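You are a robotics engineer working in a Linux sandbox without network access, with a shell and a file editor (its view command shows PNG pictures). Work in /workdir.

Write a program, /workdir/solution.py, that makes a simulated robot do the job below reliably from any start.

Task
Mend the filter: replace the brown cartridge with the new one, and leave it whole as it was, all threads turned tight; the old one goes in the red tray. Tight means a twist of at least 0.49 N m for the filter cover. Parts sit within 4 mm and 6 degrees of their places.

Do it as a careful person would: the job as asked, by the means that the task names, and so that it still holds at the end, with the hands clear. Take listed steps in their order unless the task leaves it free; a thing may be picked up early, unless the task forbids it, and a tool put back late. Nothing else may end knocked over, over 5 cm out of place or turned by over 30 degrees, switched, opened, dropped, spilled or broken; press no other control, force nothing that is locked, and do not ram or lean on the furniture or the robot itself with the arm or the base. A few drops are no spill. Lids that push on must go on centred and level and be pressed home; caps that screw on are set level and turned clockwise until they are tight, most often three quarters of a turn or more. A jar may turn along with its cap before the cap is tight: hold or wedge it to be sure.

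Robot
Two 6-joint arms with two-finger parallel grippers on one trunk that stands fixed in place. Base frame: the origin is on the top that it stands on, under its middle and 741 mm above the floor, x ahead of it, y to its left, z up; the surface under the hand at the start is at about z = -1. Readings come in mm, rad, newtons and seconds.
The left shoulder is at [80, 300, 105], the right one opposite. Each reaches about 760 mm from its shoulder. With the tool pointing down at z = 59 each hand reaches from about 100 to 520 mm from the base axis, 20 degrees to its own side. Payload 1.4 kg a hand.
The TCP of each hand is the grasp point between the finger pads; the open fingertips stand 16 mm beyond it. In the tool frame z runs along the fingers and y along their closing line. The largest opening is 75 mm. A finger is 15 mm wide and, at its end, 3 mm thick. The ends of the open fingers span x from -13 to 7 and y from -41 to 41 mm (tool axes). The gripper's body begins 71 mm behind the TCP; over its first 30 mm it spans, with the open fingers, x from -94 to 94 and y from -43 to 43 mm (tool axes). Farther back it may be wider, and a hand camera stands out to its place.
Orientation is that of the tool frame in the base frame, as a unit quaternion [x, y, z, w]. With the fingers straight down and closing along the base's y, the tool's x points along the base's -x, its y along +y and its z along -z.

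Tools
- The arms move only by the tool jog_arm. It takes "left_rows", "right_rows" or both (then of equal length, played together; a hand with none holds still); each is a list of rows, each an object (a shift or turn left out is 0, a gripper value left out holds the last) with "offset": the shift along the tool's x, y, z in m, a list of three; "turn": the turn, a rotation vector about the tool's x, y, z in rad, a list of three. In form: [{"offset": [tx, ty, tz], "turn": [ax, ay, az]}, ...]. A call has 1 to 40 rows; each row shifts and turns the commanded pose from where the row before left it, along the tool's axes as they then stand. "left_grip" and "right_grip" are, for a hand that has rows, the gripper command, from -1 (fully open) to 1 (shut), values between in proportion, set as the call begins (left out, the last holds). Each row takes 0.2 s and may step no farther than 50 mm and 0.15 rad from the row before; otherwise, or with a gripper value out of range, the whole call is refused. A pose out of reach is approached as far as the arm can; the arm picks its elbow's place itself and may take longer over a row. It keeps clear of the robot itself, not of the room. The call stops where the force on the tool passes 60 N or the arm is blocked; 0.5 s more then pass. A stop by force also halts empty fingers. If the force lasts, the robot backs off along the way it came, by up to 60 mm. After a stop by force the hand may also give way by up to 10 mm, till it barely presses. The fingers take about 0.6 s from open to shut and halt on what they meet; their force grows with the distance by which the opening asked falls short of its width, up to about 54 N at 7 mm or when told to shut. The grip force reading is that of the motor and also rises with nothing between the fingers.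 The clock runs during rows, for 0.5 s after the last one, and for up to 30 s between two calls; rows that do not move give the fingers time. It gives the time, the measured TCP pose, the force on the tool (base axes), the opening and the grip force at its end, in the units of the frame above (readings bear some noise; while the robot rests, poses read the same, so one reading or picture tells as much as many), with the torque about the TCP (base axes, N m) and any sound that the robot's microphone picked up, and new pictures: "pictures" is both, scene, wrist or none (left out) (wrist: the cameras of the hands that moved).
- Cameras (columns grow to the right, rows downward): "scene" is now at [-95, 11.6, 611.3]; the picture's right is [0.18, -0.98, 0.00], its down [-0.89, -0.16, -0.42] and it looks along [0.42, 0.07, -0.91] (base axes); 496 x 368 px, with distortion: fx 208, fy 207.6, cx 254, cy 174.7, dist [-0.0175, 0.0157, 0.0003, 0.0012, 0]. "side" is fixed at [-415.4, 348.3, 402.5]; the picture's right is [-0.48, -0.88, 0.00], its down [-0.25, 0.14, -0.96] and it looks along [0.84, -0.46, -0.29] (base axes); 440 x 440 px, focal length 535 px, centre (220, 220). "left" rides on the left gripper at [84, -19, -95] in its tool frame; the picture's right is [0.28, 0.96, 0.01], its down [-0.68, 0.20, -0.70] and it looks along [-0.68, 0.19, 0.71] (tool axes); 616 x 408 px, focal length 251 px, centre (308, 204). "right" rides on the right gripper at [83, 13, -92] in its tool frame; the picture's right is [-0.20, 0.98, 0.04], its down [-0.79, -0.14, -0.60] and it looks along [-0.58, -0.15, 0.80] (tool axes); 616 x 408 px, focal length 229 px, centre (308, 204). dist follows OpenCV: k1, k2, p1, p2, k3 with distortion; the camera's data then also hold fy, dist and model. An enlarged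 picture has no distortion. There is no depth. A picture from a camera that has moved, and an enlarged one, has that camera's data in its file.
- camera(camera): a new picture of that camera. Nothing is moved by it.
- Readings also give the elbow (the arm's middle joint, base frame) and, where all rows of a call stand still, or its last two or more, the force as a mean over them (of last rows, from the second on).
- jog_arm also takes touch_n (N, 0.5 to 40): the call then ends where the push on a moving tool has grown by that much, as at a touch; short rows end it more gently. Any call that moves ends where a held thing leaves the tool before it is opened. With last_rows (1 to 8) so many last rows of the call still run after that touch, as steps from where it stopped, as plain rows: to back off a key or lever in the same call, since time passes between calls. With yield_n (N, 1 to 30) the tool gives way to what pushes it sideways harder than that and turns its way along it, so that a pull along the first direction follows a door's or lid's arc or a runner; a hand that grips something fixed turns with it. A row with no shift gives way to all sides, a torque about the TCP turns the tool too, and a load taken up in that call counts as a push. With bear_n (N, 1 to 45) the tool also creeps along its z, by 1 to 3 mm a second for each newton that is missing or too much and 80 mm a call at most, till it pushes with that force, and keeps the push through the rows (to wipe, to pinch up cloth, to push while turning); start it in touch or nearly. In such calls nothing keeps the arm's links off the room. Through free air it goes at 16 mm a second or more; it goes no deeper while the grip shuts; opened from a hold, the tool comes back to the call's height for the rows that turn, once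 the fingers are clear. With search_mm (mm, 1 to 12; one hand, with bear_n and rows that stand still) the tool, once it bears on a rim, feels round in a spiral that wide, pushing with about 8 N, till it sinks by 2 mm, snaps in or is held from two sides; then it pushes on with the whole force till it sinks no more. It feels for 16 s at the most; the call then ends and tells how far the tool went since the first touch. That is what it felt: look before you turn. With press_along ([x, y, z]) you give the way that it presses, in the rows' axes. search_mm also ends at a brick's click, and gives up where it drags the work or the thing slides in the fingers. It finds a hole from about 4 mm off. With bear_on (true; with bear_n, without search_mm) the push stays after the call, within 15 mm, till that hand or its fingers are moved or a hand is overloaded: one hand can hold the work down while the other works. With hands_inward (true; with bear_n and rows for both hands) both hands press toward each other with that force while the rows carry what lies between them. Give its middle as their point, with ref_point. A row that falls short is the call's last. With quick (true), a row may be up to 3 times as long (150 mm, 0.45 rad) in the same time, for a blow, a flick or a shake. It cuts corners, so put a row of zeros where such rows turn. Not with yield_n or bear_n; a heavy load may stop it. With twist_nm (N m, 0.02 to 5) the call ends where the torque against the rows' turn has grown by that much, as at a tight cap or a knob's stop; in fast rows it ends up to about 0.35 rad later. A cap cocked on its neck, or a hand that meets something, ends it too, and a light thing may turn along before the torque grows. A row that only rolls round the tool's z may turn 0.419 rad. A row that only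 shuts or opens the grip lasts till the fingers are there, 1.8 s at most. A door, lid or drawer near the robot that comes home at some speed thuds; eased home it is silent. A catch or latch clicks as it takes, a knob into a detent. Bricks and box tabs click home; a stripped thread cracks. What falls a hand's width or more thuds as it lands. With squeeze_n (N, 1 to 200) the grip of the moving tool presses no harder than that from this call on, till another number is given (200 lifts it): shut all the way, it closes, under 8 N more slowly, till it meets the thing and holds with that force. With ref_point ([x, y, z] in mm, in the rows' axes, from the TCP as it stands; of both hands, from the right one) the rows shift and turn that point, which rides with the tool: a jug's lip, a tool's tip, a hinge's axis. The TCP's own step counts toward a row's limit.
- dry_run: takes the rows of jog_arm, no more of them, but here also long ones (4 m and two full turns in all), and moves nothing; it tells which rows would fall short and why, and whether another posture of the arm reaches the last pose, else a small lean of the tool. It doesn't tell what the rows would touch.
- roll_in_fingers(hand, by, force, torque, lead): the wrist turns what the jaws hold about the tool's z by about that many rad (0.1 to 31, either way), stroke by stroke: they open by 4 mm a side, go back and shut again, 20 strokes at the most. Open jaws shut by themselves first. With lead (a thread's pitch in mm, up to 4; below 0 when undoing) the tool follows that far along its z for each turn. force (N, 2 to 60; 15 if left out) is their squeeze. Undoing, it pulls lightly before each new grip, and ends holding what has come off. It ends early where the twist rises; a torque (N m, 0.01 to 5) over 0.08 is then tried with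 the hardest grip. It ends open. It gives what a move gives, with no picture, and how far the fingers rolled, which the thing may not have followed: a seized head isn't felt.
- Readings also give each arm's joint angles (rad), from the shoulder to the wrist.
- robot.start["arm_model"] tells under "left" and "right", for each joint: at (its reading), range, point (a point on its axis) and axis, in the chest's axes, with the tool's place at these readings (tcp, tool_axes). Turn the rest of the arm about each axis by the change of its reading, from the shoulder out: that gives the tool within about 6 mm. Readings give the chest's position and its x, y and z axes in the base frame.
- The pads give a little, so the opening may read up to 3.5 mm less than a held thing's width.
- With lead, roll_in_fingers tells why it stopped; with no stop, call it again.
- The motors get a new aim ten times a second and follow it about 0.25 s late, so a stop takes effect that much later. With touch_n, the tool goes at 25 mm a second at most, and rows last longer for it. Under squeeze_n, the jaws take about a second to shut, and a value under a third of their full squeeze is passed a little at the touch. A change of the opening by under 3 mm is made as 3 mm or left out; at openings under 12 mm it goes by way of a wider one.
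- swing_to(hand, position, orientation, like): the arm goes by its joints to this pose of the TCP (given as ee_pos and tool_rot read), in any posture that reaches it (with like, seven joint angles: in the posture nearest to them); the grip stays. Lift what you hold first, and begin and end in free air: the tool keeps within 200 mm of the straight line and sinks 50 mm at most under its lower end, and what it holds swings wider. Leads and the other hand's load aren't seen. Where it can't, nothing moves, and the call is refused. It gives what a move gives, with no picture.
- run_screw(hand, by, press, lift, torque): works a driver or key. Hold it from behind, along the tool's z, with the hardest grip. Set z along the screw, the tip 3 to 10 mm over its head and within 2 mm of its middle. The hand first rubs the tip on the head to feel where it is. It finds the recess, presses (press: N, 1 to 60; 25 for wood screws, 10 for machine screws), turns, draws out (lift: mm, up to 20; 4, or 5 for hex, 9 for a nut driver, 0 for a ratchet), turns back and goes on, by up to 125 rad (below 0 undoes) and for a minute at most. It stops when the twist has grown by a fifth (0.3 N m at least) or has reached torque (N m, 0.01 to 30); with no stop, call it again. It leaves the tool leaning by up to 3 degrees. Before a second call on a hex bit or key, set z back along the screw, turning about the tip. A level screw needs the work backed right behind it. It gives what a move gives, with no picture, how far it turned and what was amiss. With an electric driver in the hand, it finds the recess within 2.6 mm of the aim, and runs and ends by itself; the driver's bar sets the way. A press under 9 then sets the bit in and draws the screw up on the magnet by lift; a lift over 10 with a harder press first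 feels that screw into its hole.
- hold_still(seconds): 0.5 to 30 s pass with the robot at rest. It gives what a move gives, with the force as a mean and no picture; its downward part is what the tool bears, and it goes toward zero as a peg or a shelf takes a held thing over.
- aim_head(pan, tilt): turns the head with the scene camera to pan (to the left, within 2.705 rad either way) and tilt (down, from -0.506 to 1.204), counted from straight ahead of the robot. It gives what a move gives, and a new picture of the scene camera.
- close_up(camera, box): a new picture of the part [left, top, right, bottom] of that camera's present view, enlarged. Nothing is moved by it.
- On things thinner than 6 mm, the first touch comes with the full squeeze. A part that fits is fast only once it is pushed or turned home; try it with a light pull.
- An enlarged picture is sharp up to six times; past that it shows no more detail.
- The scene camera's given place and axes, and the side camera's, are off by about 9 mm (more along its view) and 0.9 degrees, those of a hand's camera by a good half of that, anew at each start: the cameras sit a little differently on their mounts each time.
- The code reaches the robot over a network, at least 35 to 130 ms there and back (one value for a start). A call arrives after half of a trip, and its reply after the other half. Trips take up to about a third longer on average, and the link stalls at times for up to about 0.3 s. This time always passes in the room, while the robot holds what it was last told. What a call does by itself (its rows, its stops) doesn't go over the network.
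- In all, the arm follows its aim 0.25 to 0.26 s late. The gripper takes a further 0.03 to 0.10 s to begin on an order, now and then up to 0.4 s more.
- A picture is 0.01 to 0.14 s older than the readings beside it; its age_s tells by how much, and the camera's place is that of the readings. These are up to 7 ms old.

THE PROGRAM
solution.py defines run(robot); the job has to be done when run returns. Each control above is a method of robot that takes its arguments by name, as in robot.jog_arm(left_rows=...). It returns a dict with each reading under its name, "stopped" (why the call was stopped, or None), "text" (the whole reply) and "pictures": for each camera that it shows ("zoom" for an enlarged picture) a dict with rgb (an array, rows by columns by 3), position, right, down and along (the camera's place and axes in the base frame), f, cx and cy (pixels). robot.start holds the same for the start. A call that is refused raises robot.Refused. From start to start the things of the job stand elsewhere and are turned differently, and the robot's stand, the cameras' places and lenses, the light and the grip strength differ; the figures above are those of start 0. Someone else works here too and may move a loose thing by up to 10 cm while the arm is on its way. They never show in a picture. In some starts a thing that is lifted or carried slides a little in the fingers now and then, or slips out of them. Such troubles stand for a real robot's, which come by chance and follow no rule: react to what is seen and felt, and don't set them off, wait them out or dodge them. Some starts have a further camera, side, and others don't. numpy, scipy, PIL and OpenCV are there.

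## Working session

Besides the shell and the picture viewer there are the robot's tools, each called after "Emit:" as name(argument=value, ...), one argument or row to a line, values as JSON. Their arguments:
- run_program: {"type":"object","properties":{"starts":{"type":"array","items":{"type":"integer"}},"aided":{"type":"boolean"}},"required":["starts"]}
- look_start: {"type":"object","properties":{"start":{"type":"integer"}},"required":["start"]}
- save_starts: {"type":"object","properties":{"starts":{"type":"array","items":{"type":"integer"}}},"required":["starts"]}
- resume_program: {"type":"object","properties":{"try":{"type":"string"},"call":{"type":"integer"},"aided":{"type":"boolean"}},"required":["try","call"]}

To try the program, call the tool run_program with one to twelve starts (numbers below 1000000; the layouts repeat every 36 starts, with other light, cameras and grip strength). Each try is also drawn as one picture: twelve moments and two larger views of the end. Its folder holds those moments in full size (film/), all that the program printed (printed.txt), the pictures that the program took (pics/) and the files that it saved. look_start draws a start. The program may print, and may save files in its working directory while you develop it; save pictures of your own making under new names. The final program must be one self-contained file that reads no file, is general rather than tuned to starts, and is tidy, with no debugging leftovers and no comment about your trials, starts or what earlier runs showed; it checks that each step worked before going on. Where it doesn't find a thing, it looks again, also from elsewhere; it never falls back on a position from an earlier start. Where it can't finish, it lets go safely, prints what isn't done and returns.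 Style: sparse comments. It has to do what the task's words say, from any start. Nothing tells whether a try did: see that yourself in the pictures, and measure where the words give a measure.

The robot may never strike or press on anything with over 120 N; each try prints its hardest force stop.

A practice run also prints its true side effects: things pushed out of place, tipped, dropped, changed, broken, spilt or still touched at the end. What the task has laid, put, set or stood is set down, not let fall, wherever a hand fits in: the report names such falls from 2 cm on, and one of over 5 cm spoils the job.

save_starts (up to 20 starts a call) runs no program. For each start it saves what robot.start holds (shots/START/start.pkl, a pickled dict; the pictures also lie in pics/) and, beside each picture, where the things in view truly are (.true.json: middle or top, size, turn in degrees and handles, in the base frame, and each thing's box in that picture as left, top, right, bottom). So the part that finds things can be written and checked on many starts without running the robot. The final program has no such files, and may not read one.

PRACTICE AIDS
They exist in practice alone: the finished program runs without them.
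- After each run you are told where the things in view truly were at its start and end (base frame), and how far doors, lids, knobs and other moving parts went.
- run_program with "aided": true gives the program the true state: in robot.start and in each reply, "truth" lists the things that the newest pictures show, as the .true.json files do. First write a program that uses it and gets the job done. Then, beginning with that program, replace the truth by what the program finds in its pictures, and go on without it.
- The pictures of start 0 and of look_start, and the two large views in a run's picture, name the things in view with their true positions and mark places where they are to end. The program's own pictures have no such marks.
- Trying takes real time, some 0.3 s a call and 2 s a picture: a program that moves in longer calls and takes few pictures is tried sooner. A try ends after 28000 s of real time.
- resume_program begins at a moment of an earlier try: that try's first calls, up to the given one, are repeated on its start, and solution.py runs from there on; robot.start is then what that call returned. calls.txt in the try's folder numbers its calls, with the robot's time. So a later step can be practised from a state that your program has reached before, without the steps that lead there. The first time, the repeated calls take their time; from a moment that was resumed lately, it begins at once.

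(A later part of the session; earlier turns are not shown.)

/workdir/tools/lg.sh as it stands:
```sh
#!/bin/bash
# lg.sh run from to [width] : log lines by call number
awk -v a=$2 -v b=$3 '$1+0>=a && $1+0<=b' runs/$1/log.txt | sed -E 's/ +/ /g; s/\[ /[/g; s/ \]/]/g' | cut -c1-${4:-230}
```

```bash
cd /workdir; tools/lg.sh 016_start8 0 999 150 | grep -v -E "follow|MOVED|turn>"
```

```text
 396 628 REL T[338 7 112] y135 t0 [31.0, 193.0] [0.0 0.0 0.0] [2 -0 4] 0.01 15.6 T[337 9 140] y-93 t2
 398 630 REL turn 8 T[337 7 112] y137 t0 [31.0, 193.0] [-0.4 -0.4 0.4] [4 6 -5] -1.21 16.0 T[337 9 140] y-93 t2
 399 632 REL turn -8 T[338 7 112] y132 t0 [31.0, 193.0] [1.9 1.6 0.7] [1 -3 2] 0.14 15.6 T[337 9 140] y-93 t2
 400 634 REL pull T[336 7 123] y134 t0 [42.0, 204.0] [-0.9 0.1 12.1] [-2 4 -7] -0.09 15.6 T[337 9 140] y-93 t2
 401 635 REL back T[337 7 112] y135 t0 [31.0, 193.0] [0.9 1.1 1.0] [4 -3 5] -0.13 15.6 T[337 9 140] y-93 t2
 402 638 REL turn -25 T[338 7 111] y111 t0 [30.0, 192.0] [3.8 2.3 -0.2] [-6 3 -7] 0.19 15.6 T[337 9 140] y-93 t2
 403 640 REL pull T[338 7 111] y110 t0 [30.0, 192.0] [3.9 2.5 0.8] [-5 -0 -13] 0.11 15.6 T[337 9 140] y-93 t2
 404 641 REL back T[338 7 111] y111 t0 [30.0, 192.0] [3.9 2.5 0.3] [4 -3 4] -0.18 15.6 T[337 9 140] y-93 t2
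 405 644 REL turn 25 T[337 7 112] y135 t0 [31.0, 193.0] [0.5 0.3 0.8] [4 -2 2] -0.15 15.6 T[337 9 140] y-93 t2
 406 645 REL turn 8 T[337 7 112] y142 t0 [30.0, 193.0] [-0.8 0.2 0.8] [-2 5 -6] -0.12 15.6 T[337 9 140] y-93 t2
 407 647 REL turn 8 T[337 7 112] y150 t0 [30.0, 193.0] [-2.0 -0.3 0.8] [-2 4 -6] -0.15 15.6 T[337 9 140] y-93 t2
 408 649 REL turn 20 T[336 7 112] y170 t1 [30.0, 194.0] [-3.9 -1.7 1.2] [-1 6 -6] -0.11 15.6 T[337 9 140] y-93 t2
 409 651 REL pull T[334 8 130] y170 t1 [48.0, 211.0] [-5.5 -1.0 18.8] [-1 5 -6] -0.11 15.6 T[337 9 140] y-93 t2
 410 657 REL T[334 8 119] y135 t2 [36.0, 202.0] [-0.0 0.6 9.1] [2 -5 1] 0.09 15.6 T[337 9 140] y-93 t2
 410 657 OFFSET [2.1 2.1 0.0]
 414 661 REL above T[338 9 120] y134 t1 [38.0, 202.0] [1.5 1.7 10.8] [1 -1 -4] 0.01 15.6 T[337 9 140] y-93 t2
 415 663 REL z 2 T[339 8 116] y134 t1 [34.0, 197.0] [2.5 2.3 5.3] [2 -4 3] 0.03 15.6 T[337 9 140] y-93 t2
 416 664 REL z -2 T[340 7 116] y134 t1 [34.0, 197.0] [3.1 0.8 4.2] [0 -1 3] -0.09 15.6 T[337 9 140] y-93 t2
 417 665 REL z -6 T[341 6 116] y134 t1 [34.0, 197.0] [4.3 -0.4 4.1] [0 -2 5] 0.02 15.6 T[337 9 140] y-93 t2
 418 668 REL turn -25 T[342 4 117] y110 t1 [35.0, 199.0] [7.0 -0.1 5.8] [-5 2 -6] 0.1 15.6 T[338 9 140] y-95 t2
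 419 670 REL pull T[342 5 136] y110 t1 [54.0, 219.0] [7.0 0.6 24.9] [-4 1 -7] 0.09 15.6 T[338 9 140] y-95 t2
 419 670 OFFSET [3.6 -3.5 0.0]
 420 673 REL above T[339 6 124] y134 t1 [41.0, 206.0] [3.0 -3.0 12.9] [2 0 -0] -0.09 15.6 T[338 9 140] y-95 t2
 421 674 REL z 2 T[339 6 113] y135 t2 [30.0, 195.0] [2.7 -3.2 1.7] [2 -1 1] -0.13 15.6 T[338 9 140] y-95 t2
 422 675 REL z -2 T[339 6 112] y135 t1 [30.0, 195.0] [2.6 -3.2 1.3] [0 -2 5] 0.01 15.6 T[338 9 140] y-95 t2
 423 677 REL z -6 T[338 7 112] y135 t0 [31.0, 193.0] [1.5 0.2 -0.0] [-2 1 8] 0.01 15.6 T[338 9 140] y-95 t2
 424 679 REL turn -25 T[338 7 111] y111 t0 [30.0, 192.0] [3.9 2.0 -0.2] [-6 4 -8] 0.17 15.6 T[338 9 140] y-95 t2
 425 681 REL pull T[338 7 111] y111 t0 [30.0, 192.0] [4.0 2.3 1.2] [-4 -0 -15] 0.16 15.6 T[338 9 140] y-95 t2
 426 682 REL T[338 7 111] y111 t0 [30.0, 192.0] [3.7 2.1 0.8] [5 -4 3] -0.13 15.6 T[338 9 140] y-95 t2
 427 685 REL turn 25 T[338 7 112] y136 t0 [31.0, 193.0] [1.0 0.3 1.3] [4 -4 -1] -0.15 15.6 T[338 9 140] y-95 t2
 428 686 REL turn 6 T[338 7 114] y142 t1 [32.0, 195.0] [0.4 0.0 3.2] [-2 3 -6] -0.11 15.6 T[338 9 140] y-95 t2
 429 688 REL pull T[338 6 136] y142 t1 [54.0, 218.0] [0.5 -0.2 24.8] [-1 4 -5] -0.08 15.6 T[338 9 140] y-95 t2
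 429 688 OFFSET [-3.5 -3.6 -0.0]
 433 693 REL above T[333 4 124] y135 t1 [43.0, 206.0] [-3.2 -3.0 13.1] [-1 2 -3] -0.05 15.6 T[337 8 140] y-95 t2
 434 694 REL z 2 T[333 3 115] y135 t0 [34.0, 196.0] [-3.5 -3.9 3.7] [0 -0 2] 0.14 15.6 T[337 7 140] y-95 t2
 435 696 REL z -2 T[334 2 115] y135 t1 [33.0, 196.0] [-2.2 -4.8 3.7] [0 -2 7] 0.13 15.6 T[338 6 141] y-95 t2
 436 697 REL z -6 T[334 2 115] y135 t1 [33.0, 197.0] [-2.3 -5.0 3.3] [-1 -0 6] 0.21 15.6 T[338 6 141] y-95 t2
 437 699 REL turn -25 T[334 2 115] y110 t1 [34.0, 197.0] [-0.7 -3.1 3.9] [-6 2 -7] 0.12 15.6 T[338 7 140] y-96 t2
 438 701 REL pull T[334 2 135] y110 t1 [53.0, 218.0] [-0.2 -2.9 24.1] [-4 2 -7] 0.08 15.6 T[338 7 140] y-97 t2
 438 701 OFFSET [-5.0 4.9 -0.0]
 442 707 REL above T[330 13 122] y135 t1 [40.0, 205.0] [-4.1 5.9 11.9] [2 -3 -2] 0.02 15.6 T[336 10 140] y-95 t2
 443 709 REL z 2 T[331 13 116] y135 t1 [34.0, 199.0] [-5.4 4.6 5.6] [4 -2 3] -0.06 15.6 T[336 10 140] y-95 t2
 444 710 REL z -2 T[334 9 116] y135 t1 [34.0, 197.0] [-2.0 2.7 4.4] [1 -3 3] 0.05 15.6 T[337 10 140] y-95 t1
 445 711 REL z -6 T[337 7 112] y135 t0 [31.0, 193.0] [0.2 0.3 0.7] [3 -4 -0] 0.03 15.6 T[337 10 140] y-95 t1
 446 714 REL turn -25 T[337 7 111] y111 t0 [30.0, 192.0] [3.5 2.6 0.2] [-3 1 -6] 0.14 15.6 T[337 10 140] y-95 t1
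 447 716 REL pull T[338 7 111] y111 t0 [30.0, 192.0] [3.7 2.9 1.5] [-4 -3 -17] 0.16 15.6 T[337 10 140] y-95 t1
 448 717 REL T[337 7 111] y111 t0 [30.0, 192.0] [3.2 2.6 1.2] [6 -4 1] -0.17 15.6 T[337 10 140] y-95 t1
 449 720 REL turn 25 T[337 7 113] y136 t0 [32.0, 195.0] [0.2 0.7 3.3] [5 -3 0] -0.09 15.6 T[337 10 140] y-95 t1
 450 721 REL turn 6 T[337 6 116] y141 t1 [34.0, 197.0] [-1.1 -0.1 5.2] [-1 2 -6] -0.12 15.6 T[337 10 140] y-95 t1
 451 723 REL pull T[336 6 135] y141 t1 [53.0, 217.0] [-2.1 -0.2 24.4] [-1 3 -7] -0.09 15.6 T[337 10 140] y-95 t1
 451 723 OFFSET [4.9 5.0 0.1]
 454 727 REL above T[338 13 124] y134 t2 [40.0, 207.0] [5.1 5.2 12.7] [-3 3 -7] 0.02 15.6 T[337 10 140] y-95 t1
 455 728 REL z 2 T[340 12 117] y134 t2 [34.0, 200.0] [5.7 4.1 5.9] [0 -0 2] -0.12 15.6 T[337 10 140] y-95 t1
 456 729 REL z -2 T[343 9 116] y134 t1 [34.0, 199.0] [7.7 2.4 5.1] [1 -2 4] 0.01 15.6 T[337 9 140] y-95 t1
 457 730 REL z -6 T[344 8 116] y134 t1 [34.0, 197.0] [8.4 1.9 4.5] [0 -2 5] -0.08 15.6 T[338 9 140] y-95 t1
 458 733 REL turn -25 T[346 4 116] y110 t1 [34.0, 198.0] [12.5 -1.2 4.3] [-6 2 -7] 0.13 15.6 T[342 8 141] y-96 t1
 459 735 REL pull T[345 5 134] y110 t1 [52.0, 216.0] [11.5 -0.6 22.5] [-5 3 -7] 0.1 15.6 T[340 8 140] y-96 t1
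 459 735 END | cover T[345 5 134] y110 t1 | guide plug T[340 8 140] y-96 t1 | old cartridge T[359 202 57] y-44 t0 | new cartridge T[340 7 73] y-49 t1 
```

```bash
cd /workdir && wc -l src/*.py tools/*.py && ls
```

```text
  156 src/a_geometry.py
  315 src/b_vision.py
  129 src/c_parts.py
   61 src/d_survey.py
  178 src/e_arm.py
  257 src/f_world.py
  408 src/g_job.py
   11 tools/build.py
   24 tools/cases.py
   40 tools/dev.py
   23 tools/geom.py
  123 tools/hooks.py
   14 tools/mont.py
   10 tools/truth.py
   22 tools/xbuild.py
 1771 total
old
pics
runs
shots
solution.py
src
start0
tmp
tools
```

```bash
cd /workdir && cat src/a_*.py src/b_*.py
```

```text
"""Replaces the cartridge of the water filter."""
import itertools

import cv2
import numpy as np
from scipy import ndimage
from scipy.sparse.csgraph import dijkstra
from scipy.spatial import ConvexHull
from scipy.spatial.transform import Rotation

UP = np.array([0.0, 0.0, 1.0])
DEG = np.pi / 180


# ---------------------------------------------------------------- geometry (mm, rad)

def norm(a):
    return np.linalg.norm(a, axis=-1)


def dot(a, b):
    return np.sum(a * b, axis=-1)


def unit(a):
    return a / (norm(a)[..., None] + 1e-12)


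def rot(vector):
    return Rotation.from_rotvec(np.reshape(vector, (-1, 3))).as_matrix().reshape(np.shape(vector) + (3,))


def rotvec(R):
    return Rotation.from_matrix(np.array(R)).as_rotvec()


def about(axis, angle):
    return rot(np.multiply.outer(angle, axis))


def apply(R, vector):
    return (R @ vector[..., None])[..., 0]


def angle_about(axis, a, b):
    return np.arctan2(dot(axis, np.cross(a, b)), dot(a, b) - dot(axis, a) * dot(axis, b))


def bearing(vector):
    return np.arctan2(vector[..., 1], vector[..., 0])


def wrap(angle, period=2 * np.pi):
    return (angle + period / 2) % period - period / 2


def aim(azimuth, lean):
    """Tool axes with the fingers leaning from straight down toward azimuth, closing level."""
    return about(UP, azimuth) @ about([0, -1, 0], lean) @ np.diag([-1.0, 1.0, -1.0])


def grid(*axes):
    return np.stack(np.meshgrid(*axes, indexing="ij"), axis=-1).reshape(-1, len(axes)).astype(float)


class Pose:
    """A rigid placement, or an array of them."""

    def __init__(self, p=(0, 0, 0), R=np.eye(3)):
        shape = np.broadcast_shapes(np.shape(p)[:-1], np.shape(R)[:-2])
        self.p, self.R = np.zeros(shape + (3,)) + p, np.zeros(shape + (3, 3)) + R

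    def __matmul__(self, other):
        return Pose(self.p + apply(self.R, other.p), self.R @ other.R)

    def __call__(self, points):
        return points @ self.R.swapaxes(-1, -2) + (self.p if np.ndim(points) == 1 else self.p[..., None, :])

    def __getitem__(self, k):
        return Pose(self.p[k], self.R[k])

    def __len__(self):
        return len(self.p)

    @property
    def axis(self):
        return self.R[..., 2]

    @property
    def yaw(self):
        return bearing(self.R[..., 0])

    @property
    def tilt(self):
        return np.arccos(np.clip(self.R[..., 2, 2], -1, 1))

    def inverse(self):
        back = self.R.swapaxes(-1, -2)
        return Pose(-apply(back, self.p), back)

    def shifted(self, d):
        return Pose(self.p + d, self.R)

    def raised(self, height):
        return self.shifted(np.multiply.outer(height, UP))

    def turned(self, vector, centre):
        R = rot(vector)
        return Pose(centre + apply(R, self.p - centre), R @ self.R)

    def step_to(self, other, pivot=(0, 0, 0)):
        return np.r_[other(pivot) - self(pivot), rotvec(other.R @ self.R.T)]


class Chain:
    """Kinematics of one arm: a vertical joint, three parallel ones and two that cross at the wrist."""

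    def __init__(self, start, hand):
        model = start["arm_model"][hand]
        chest = Pose(start["chest position"], np.transpose(start["chest axes"]))
        real = norm(model["axis"]) > 0.5
        self.home = np.array(model["at"])[real]
        self.low, self.high = np.array(model["range"])[real].T
        self.points = chest(np.array(model["point"])[real])
        self.axes = unit(np.array(model["axis"])[real]) @ chest.R.T
        self.tool = chest @ Pose(model["tcp"], rot(rotvec(np.transpose(model["tool_axes"]))))
        self.points[4:] = self.points[5] + self.axes[5] * dot(self.axes[5], self.points[4] - self.points[5])

    def links(self, q):
        turns = (Pose().turned(np.multiply.outer(q[..., j] - self.home[j], self.axes[j]), self.points[j]) for j in range(6))
        return list(itertools.accumulate(turns, Pose.__matmul__))

    def forward(self, q):
        return self.links(q)[-1] @ self.tool

    def inverse(self, pose):
        (foot, shoulder, elbow, pitch, wrist, _), (upright, side, _, _, across, roll) = self.points, self.axes
        move = pose @ self.tool.inverse()
        swing = angle_about(upright, wrist - foot, move(wrist) - foot)
        move = Pose().turned(np.multiply.outer(-swing, upright), foot) @ move
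        bend = angle_about(side, roll, move.R @ roll)
        rest = about(side, -bend) @ move.R
        wave = angle_about(across, roll, rest @ roll)
        twist = angle_about(roll, across, about(across, -wave) @ rest @ across)
        reach = move(wrist) - about(side, bend) @ (wrist - pitch) - shoulder
        upper, fore = elbow - shoulder, pitch - elbow
        cos = (dot(reach, reach) - upper @ upper - fore @ fore) / (2 * norm(upper) * norm(fore))
        fold = np.arccos(np.clip(cos, -1, 1)) - angle_about(side, upper, fore)
        lift = angle_about(side, upper + about(side, fold) @ fore, reach)
        fold = np.where(np.abs(cos) < 0.995, fold, -np.pi)
        return self.home + np.stack([swing, lift, fold, wrap(bend - lift - fold + 1.5) - 1.5, wave, twist], axis=-1)

    def margin(self, q):
        return np.minimum(q - self.low, self.high - q).min(axis=-1)


# ---------------------------------------------------------------- matching solids to pictures

def squash(x):
    return 0.5 + 0.5 * np.tanh(x)


def camera_pose(picture):
    return Pose(picture["position"], rot(rotvec(np.column_stack([picture[k] for k in ("right", "down", "along")]))))


class View:
    """An undistorted picture, its camera, and how well each pixel matches each paint."""

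    def __init__(self, name, picture, grey=None):
        rgb = np.asarray(picture["rgb"])
        self.name, self.size = name, np.array(rgb.shape[1::-1])
        self.pose = self.told = camera_pose(picture)
        self.f, self.centre = float(picture["f"]), np.array([picture["cx"], picture["cy"]], float) - 0.5
        if picture.get("dist") is not None:
            ideal = np.array([[self.f, 0, self.centre[0]], [0, self.f, self.centre[1]], [0, 0, 1]])
            real = ideal.copy()
            real[1, 1] = picture.get("fy", self.f)
            maps = cv2.initUndistortRectifyMap(real, np.array(picture["dist"], float), None, ideal, rgb.shape[1::-1], cv2.CV_32FC1)
            rgb = cv2.remap(rgb, *maps, cv2.INTER_LINEAR, borderMode=cv2.BORDER_REPLICATE)
        self.rgb = cv2.GaussianBlur(rgb.astype(np.float32), (0, 0), 0.7) + 4
        self.robot_depth = np.full(rgb.shape[:2], 5000, np.float32)
        self.fingers = []
        self.grey = self.table_colour() if grey is None else grey
        self.maps = self.classify()

    def table_colour(self):
        uv = self.project(grid(range(20, 480, 8), range(-480, 480, 8), [0]))
        colours = self.sample(self.rgb, uv[self.inside(uv)])
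        tint = colours.max(axis=1) / colours.min(axis=1)
        colours = colours[tint <= max(1.45, np.percentile(tint, 25))]
        return np.median(colours / colours.mean(axis=1, keepdims=True), axis=0) * np.median(colours)

    def classify(self):
        r, g, b = np.log(self.rgb / self.grey).transpose(2, 0, 1)
        light = np.log(self.rgb.mean(axis=2) / self.grey.mean())
        tint = squash((np.hypot(r - g, g - b) - 0.22) / 0.07)
        hue = np.arctan2(r - g, g - b)
        return {
            "light": light,
            "tint": tint,
            "blue": squash((b - r - 0.32) / 0.2),
            "yellow": squash((g - b - 0.2) / 0.1) * squash((0.36 - np.abs(hue - 0.3)) / 0.12),
            "brown": squash((r - g - 0.14) / 0.08) * squash((0.56 - (r - g)) / 0.12) * squash((0.42 - np.abs(hue - 0.95)) / 0.15),
            "red": squash((r - g - 0.22) / 0.12) * squash((hue - 0.8) / 0.2),
            "white": (light - 0.6 * tint) / 0.25,
            "dark": (-light - 0.4 * tint) / 0.5,
        }

    def project(self, points):
        local = (points - self.pose.p) @ self.pose.R
        return self.centre + self.f * local[..., :2] / np.maximum(local[..., 2:], 1.0)

    def depth(self, points):
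        return np.maximum((points - self.pose.p) @ self.pose.axis, 1.0)

    def scale(self, points):
        return self.f / self.depth(points)

    def inside(self, uv, border=3):
        return np.all((uv >= border) & (uv <= self.size - 1 - border), axis=-1)

    def shows(self, points):
        uv = self.project(points)
        return self.inside(uv) & (self.depth(points) < self.sample(self.robot_depth, uv))

    @staticmethod
    def sample(image, uv):
        if uv.size == 0:
            return np.zeros(uv.shape[:-1] + image.shape[2:], np.float32)
        places = uv.reshape(-1, uv.shape[-2], 2).astype(np.float32)
        return cv2.remap(image, places, None, cv2.INTER_LINEAR, borderMode=cv2.BORDER_REPLICATE).reshape(uv.shape[:-1] + image.shape[2:])

    def mask(self, balls):
        depth = self.depth(balls[:, :3])
        for k in np.argsort(-depth)[:np.sum(depth > 60)]:
            centre = np.round(self.project(balls[k, :3])).astype(int).tolist()
            cv2.circle(self.robot_depth, centre, int(self.f * balls[k, 3] / depth[k]) + 1, depth[k], -1)


class Lathe:
    """A solid of revolution. The profile (r, z) runs out along the bottom, up, and in along the top.

    bore: the corners that show as the rim of a dark hole.
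    """

    def __init__(self, profile, paint, bore=()):
        self.profile, self.paint, self.bore = np.array(profile, float), paint, bore
        self.step = np.roll(self.profile, -1, axis=0) - self.profile
        self.normal = unit(self.step[:, ::-1] * [1, -1])

    def raised(self, height):
        return Lathe(self.profile + [0, height], self.paint, self.bore)

    def contour(self, eye, gap):
        """Yields points, tangents and outward directions of the outline seen from eye."""
        def spin(rz, phi):
            return np.stack(np.broadcast_arrays(rz[..., 0] * np.cos(phi), rz[..., 0] * np.sin(phi), rz[..., 1]), axis=-1)

        radial = np.array([1.0, 0.0])
        for k, (corner, step, normal) in enumerate(zip(self.profile, self.step, self.normal)):
            before = self.normal[k - 1]
            if corner[0] > 0 and before @ step < 0:
                phi = np.linspace(0, 2 * np.pi, int(2 * np.pi * corner[0] / gap) + 4, endpoint=False)
                points, out = spin(corner, phi), spin(before + normal, phi)
                facing = [dot(spin(n, phi), eye - points) > 0 for n in (before, normal)]
                keep = facing[0] != facing[1]
                if k in self.bore:
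                    keep, out = facing[int(abs(normal[1]) > abs(before[1]))], spin(-radial, phi)
                yield points[keep], spin(radial, phi + np.pi / 2)[keep], out[keep]
            if normal[0] > 0.05:
                cos = (corner[0] - normal[1] * (eye[2] - corner[1]) / normal[0]) / (norm(eye[:2]) + 1e-9)
                if abs(cos) < 1:
                    n = int(norm(step) / gap) + 1
                    along = corner + np.outer((np.arange(n) + 0.5) / n, step)
                    for side in (-1, 1):
                        phi = np.full(n, bearing(eye) + side * np.arccos(cos))
                        yield spin(along, phi), spin(unit(step), phi), spin(normal, phi)

    def hits(self, points, rays, near, far):
        """Which rays meet the solid at a distance between near and far."""
        (nr, nz), level = self.normal.T, dot(self.normal, self.profile)
        pz, dz = level - nz * points[:, 2:], -nz * rays[:, 2:]
        pp, pd, dd = (dot(a[:, :2], b[:, :2])[:, None] for a, b in ((points, points), (points, rays), (rays, rays)))
        a, b, c = nr ** 2 * dd - dz ** 2, nr ** 2 * pd - pz * dz, nr ** 2 * pp - pz ** 2
        a = np.where(np.abs(a) < 1e-12, 1e-12, a)
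        square = np.where(np.abs(nr) < 1e-6, 0, b * b - a * c)
        met = np.zeros(len(points), bool)
        for sign in (-1, 1):
            t = (-b + sign * np.sqrt(np.maximum(square, 0))) / a
            radius = np.sqrt(np.maximum(pp + 2 * t * pd + t * t * dd, 0))
            rz = np.stack([radius, points[:, 2:] + t * rays[:, 2:]], axis=-1) - self.profile
            share = dot(rz, self.step) / dot(self.step, self.step)
            on = (square >= 0) & (share >= 0) & (share <= 1) & (np.abs(dot(rz, self.normal)) < 0.01)
            met |= np.any(on & (t > near) & (t < np.reshape(far, (-1, 1))), axis=1)
        return met


class Hull:
    """A convex solid, grown by a rounding radius."""

    def __init__(self, corners, paint, radius=0.0):
        self.corners, self.paint, self.radius = np.array(corners, float), paint, radius
        hull = ConvexHull(self.corners)
        self.planes = hull.equations
        self.edges = np.array([(*np.delete(face, i), k, other) for k, face in enumerate(hull.simplices)
                               for i, other in enumerate(hull.neighbors[k]) if k < other])

    def raised(self, height):
        return Hull(self.corners + height * UP, self.paint, self.radius)

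    def contour(self, eye, gap):
        facing = self.planes @ np.r_[eye, 1] > self.radius
        i, j, face, other = self.edges[facing[self.edges[:, 2]] != facing[self.edges[:, 3]]].T
        step = self.corners[j] - self.corners[i]
        out = unit(np.cross(step, eye - self.corners[i]))
        out *= np.sign(dot(out, self.planes[face, :3] + self.planes[other, :3]))[:, None]
        for corner, step, out in zip(self.corners[i], step, out):
            n = int(norm(step) / gap) + 1
            points = corner + np.outer((np.arange(n) + 0.5) / n, step) + self.radius * out
            yield points, np.tile(unit(step), (n, 1)), np.tile(out, (n, 1))

    def hits(self, points, rays, near, far):
        rate = rays @ self.planes[:, :3].T
        rate = np.where(np.abs(rate) < 1e-9, 1e-9, rate)
        t = (0.55 * self.radius - points @ self.planes[:, :3].T - self.planes[:, 3]) / rate
        enter, leave = np.where(rate < 0, t, -np.inf).max(axis=1), np.where(rate > 0, t, np.inf).min(axis=1)
        return np.maximum(enter, near) < np.minimum(leave, far)


class Outline:
    """The outline of some solids at a pose in one view, less what they and other solids hide."""

    def __init__(self, view, solids, pose, others=(), gap=2.0):
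        eye = pose.inverse()(view.pose.p)
        pieces = [(*piece, np.full(len(piece[0]), solid.paint)) for solid in solids for piece in solid.contour(eye, gap)]
        points, tangent, out, paint = map(np.concatenate, zip(*pieces))
        points, tangent, out = pose(points), tangent @ pose.R.T, out @ pose.R.T
        sight, far = unit(view.pose.p - points), norm(view.pose.p - points)
        seen, plain = np.ones(len(points), bool), np.zeros(len(points), bool)
        for group, at in [(solids, pose), *others, *((group, view.pose @ at) for group, at in view.fingers)]:
            local, rays = at.inverse()(points + 0.05 * out), sight @ at.R
            for solid in group:
                seen &= ~solid.hits(local, rays, 0.7, far)
                alike = seen & (paint == solid.paint)
                plain[alike] |= solid.hits(local[alike], -rays[alike], 0.7, 400)
        seen &= ~(plain & (paint == "dark"))
        uv = view.project(points)
        normal = unit(view.project(points + 0.1 * tangent) - uv)[:, ::-1] * [1, -1]
        normal *= np.sign(dot(normal, view.project(points + 0.1 * out) - uv))[:, None]
        self.view, self.points, self.uv, self.normal = view, points[seen], uv[seen], normal[seen]
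        self.paint, self.plain = paint[seen], plain[seen]

    def contrast(self, uv, reach):
        """How much the picture on both sides of these spots looks like this outline (up to 1)."""
        maps, score = self.view.maps, np.zeros(uv.shape[:-1], np.float32)
        for paint in np.unique(self.paint):
            k = self.paint == paint
            sides = uv[..., k, :] - reach * self.normal[k], uv[..., k, :] + reach * self.normal[k]
            inner, outer = (View.sample(maps[paint], side) for side in sides)
            if paint == "dark":
                score[..., k] = np.tanh(inner - outer)
            elif paint == "white":
                step = np.tanh(inner - outer)
                score[..., k] = np.maximum(step, -0.5 * step) * squash(inner + 2.5)
            else:
                shade = np.subtract(*(View.sample(maps["light"], side) for side in sides))
                shade = 0.6 * np.minimum(inner, outer) * np.tanh(np.abs(shade) / 0.2)
                score[..., k] = inner - outer + shade * np.where(self.plain[k], 1, 0.4)
        return score

    def scores(self, shifts, reach_mm):
        if len(self.points) < 10:
            return np.zeros(len(shifts))
        view, points = self.view, self.points + shifts[:, None]
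        shown = view.shows(points)
        score = self.contrast(view.project(points), max(1.2, reach_mm * view.scale(self.points.mean(axis=0))))
        return (score * shown).sum(axis=1) / np.maximum(shown.sum(axis=1), 0.75 * len(self.points))

    def edges(self, reach):
        """The distance along each normal to the best edge within reach pixels, and its strength."""
        d = np.arange(-np.ceil(reach) - 0.5, np.ceil(reach) + 1, 0.5)
        line = self.uv + d[:, None, None] * self.normal
        side = self.normal[:, ::-1] * [1, -1]
        inner, outer = (sum(View.sample(self.view.rgb, line + a * self.normal + s * side) for s in (-1, 0, 1)) for a in (-0.7, 0.7))
        slope, match = norm(outer - inner), self.contrast(line[1:-1], 2)
        low, mid, high = slope[:-2], slope[1:-1], slope[2:]
        worth = (mid > low) * (mid >= high) * match * np.sqrt(mid) * np.exp(-0.7 * (d[1:-1, None] / reach) ** 2)
        best = worth.argmax(axis=0), np.arange(len(self.points))
        low, mid, high = low[best], mid[best], high[best]
        offset = d[1:-1][best[0]] + 0.25 * np.clip((high - low) / (2 * mid - low - high + 1e-6), -1, 1)
        return offset, np.clip(match[best], 0, 1) * (worth[best] > 0)


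class Fit:
    """The pose near a guess at which solids match the edges in some views.

    doubt: the standard deviations of the guess: level shift, height, tilt and turn, the last two about the pivot.
    quality is the share of the visible outline that lies on fitting edges, length is that part in mm.
    """

    def __init__(self, views, solids, guess, doubt, pivot, others=()):
        level, height, tilt, turn = np.maximum(doubt, 1e-4)
        spread = np.diag(np.square([level, level, height, tilt, tilt, turn]))
        spread[3:, 3:] += turn ** 2 * np.outer(guess.axis, guess.axis)
        prior = np.linalg.inv(spread)
        outlines = [Outline(view, solids, guess, others, 5.0) for view in views]
        self.pose = guess.shifted(self.best_shift(outlines, 3 * np.array([level, level, height])))
        self.quality, self.length, self.information = 0.0, 0.0, np.zeros((6, 6))
        reach_mm = 6.0
        for _ in range(16):
            centre = self.pose(pivot)
            rows = [self.measure(Outline(view, solids, self.pose, others), centre, reach_mm) for view in views]
            slopes, offset, weight, agreed = map(np.concatenate, zip(*rows))
            self.quality, self.length = agreed.sum() / max(len(agreed), 30), 2.0 * agreed.sum()
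            self.information = (slopes.T * weight) @ slopes
            step = np.linalg.solve(self.information + prior, slopes.T @ (weight * offset) - prior @ guess.step_to(self.pose, pivot))
            self.pose = self.pose.turned(step[3:], centre).shifted(step[:3])
            if norm(step[:3]) + 60 * norm(step[3:]) < 0.2 * reach_mm:
                if reach_mm < 1.5:
                    break
                reach_mm *= 0.6

    @staticmethod
    def best_shift(outlines, span):
        best, scale = np.zeros(3), span + 1
        for step in (7.0, 3.0):
            shifts = best + grid(*(np.arange(-(s // step), s // step + 1) * step for s in span))
            score = sum(outline.scores(shifts, 0.6 * step) for outline in outlines)
            best, span = shifts[np.argmax(score - 0.04 * norm(shifts / scale) ** 2)], np.minimum(span, 1.3 * step)
        return best

    @staticmethod
    def measure(outline, centre, reach_mm):
        view, points = outline.view, outline.points
        reach = np.clip(reach_mm * view.scale(centre), 2, 20)
        offset, strength = outline.edges(reach)
        slope = np.stack([dot(view.project(points + 0.1 * e) - outline.uv, outline.normal) / 0.1 for e in np.eye(3)], axis=1)
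        noise = max(0.6, 0.25 * reach)
        weight = np.minimum(strength / 0.5, 1) / (1 + (offset / noise) ** 2) ** 2 / 2.4 ** 2
        rows = np.hstack([slope, np.cross(points - centre, slope)]), offset, weight, (strength > 0.12) & (np.abs(offset) < 2 * noise)
        shown = view.shows(points)
        return [row[shown] for row in rows]


def best_spin(views, solids, pose, others=()):
    spun = pose @ Pose(R=about(UP, np.arange(0, 180, 7.5) * DEG))
    scores = [sum(Outline(view, solids, one, others, 3.0).scores(np.zeros((1, 3)), 2.5)[0] for view in views) for one in spun]
    return spun[int(np.argmax(scores))]


def candidates(view, solids, rests):
    """Yields the rests, shifted over the table, that match well: best first, and well apart."""
    shifts = grid(np.arange(-37.5, 40, 5), np.arange(-37.5, 40, 5), [0])
    found = []
    for rest in rests:
        for block in grid([120, 360, 600], range(-360, 361, 240), [0]):
            outline = Outline(view, solids, rest.shifted(block), gap=7.0)
            for tile in grid([-80, 0, 80], [-80, 0, 80], [0]):
                found.append((outline.scores(tile + shifts[::3], 8).max(), rest.shifted(block + tile)))
    tiles, found = sorted(found, key=lambda entry: -entry[0])[:60], []
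    for _, pose in tiles:
        scores = Outline(view, solids, pose, gap=6.0).scores(shifts, 4)
        found.append((scores.max(), pose.shifted(shifts[scores.argmax()])))
    given = []
    for score, pose in sorted(found, key=lambda entry: -entry[0]):
        if score > 0.1 and all(norm(pose.p - other.p) > 25 for other in given):
            given.append(pose)
            yield pose
```

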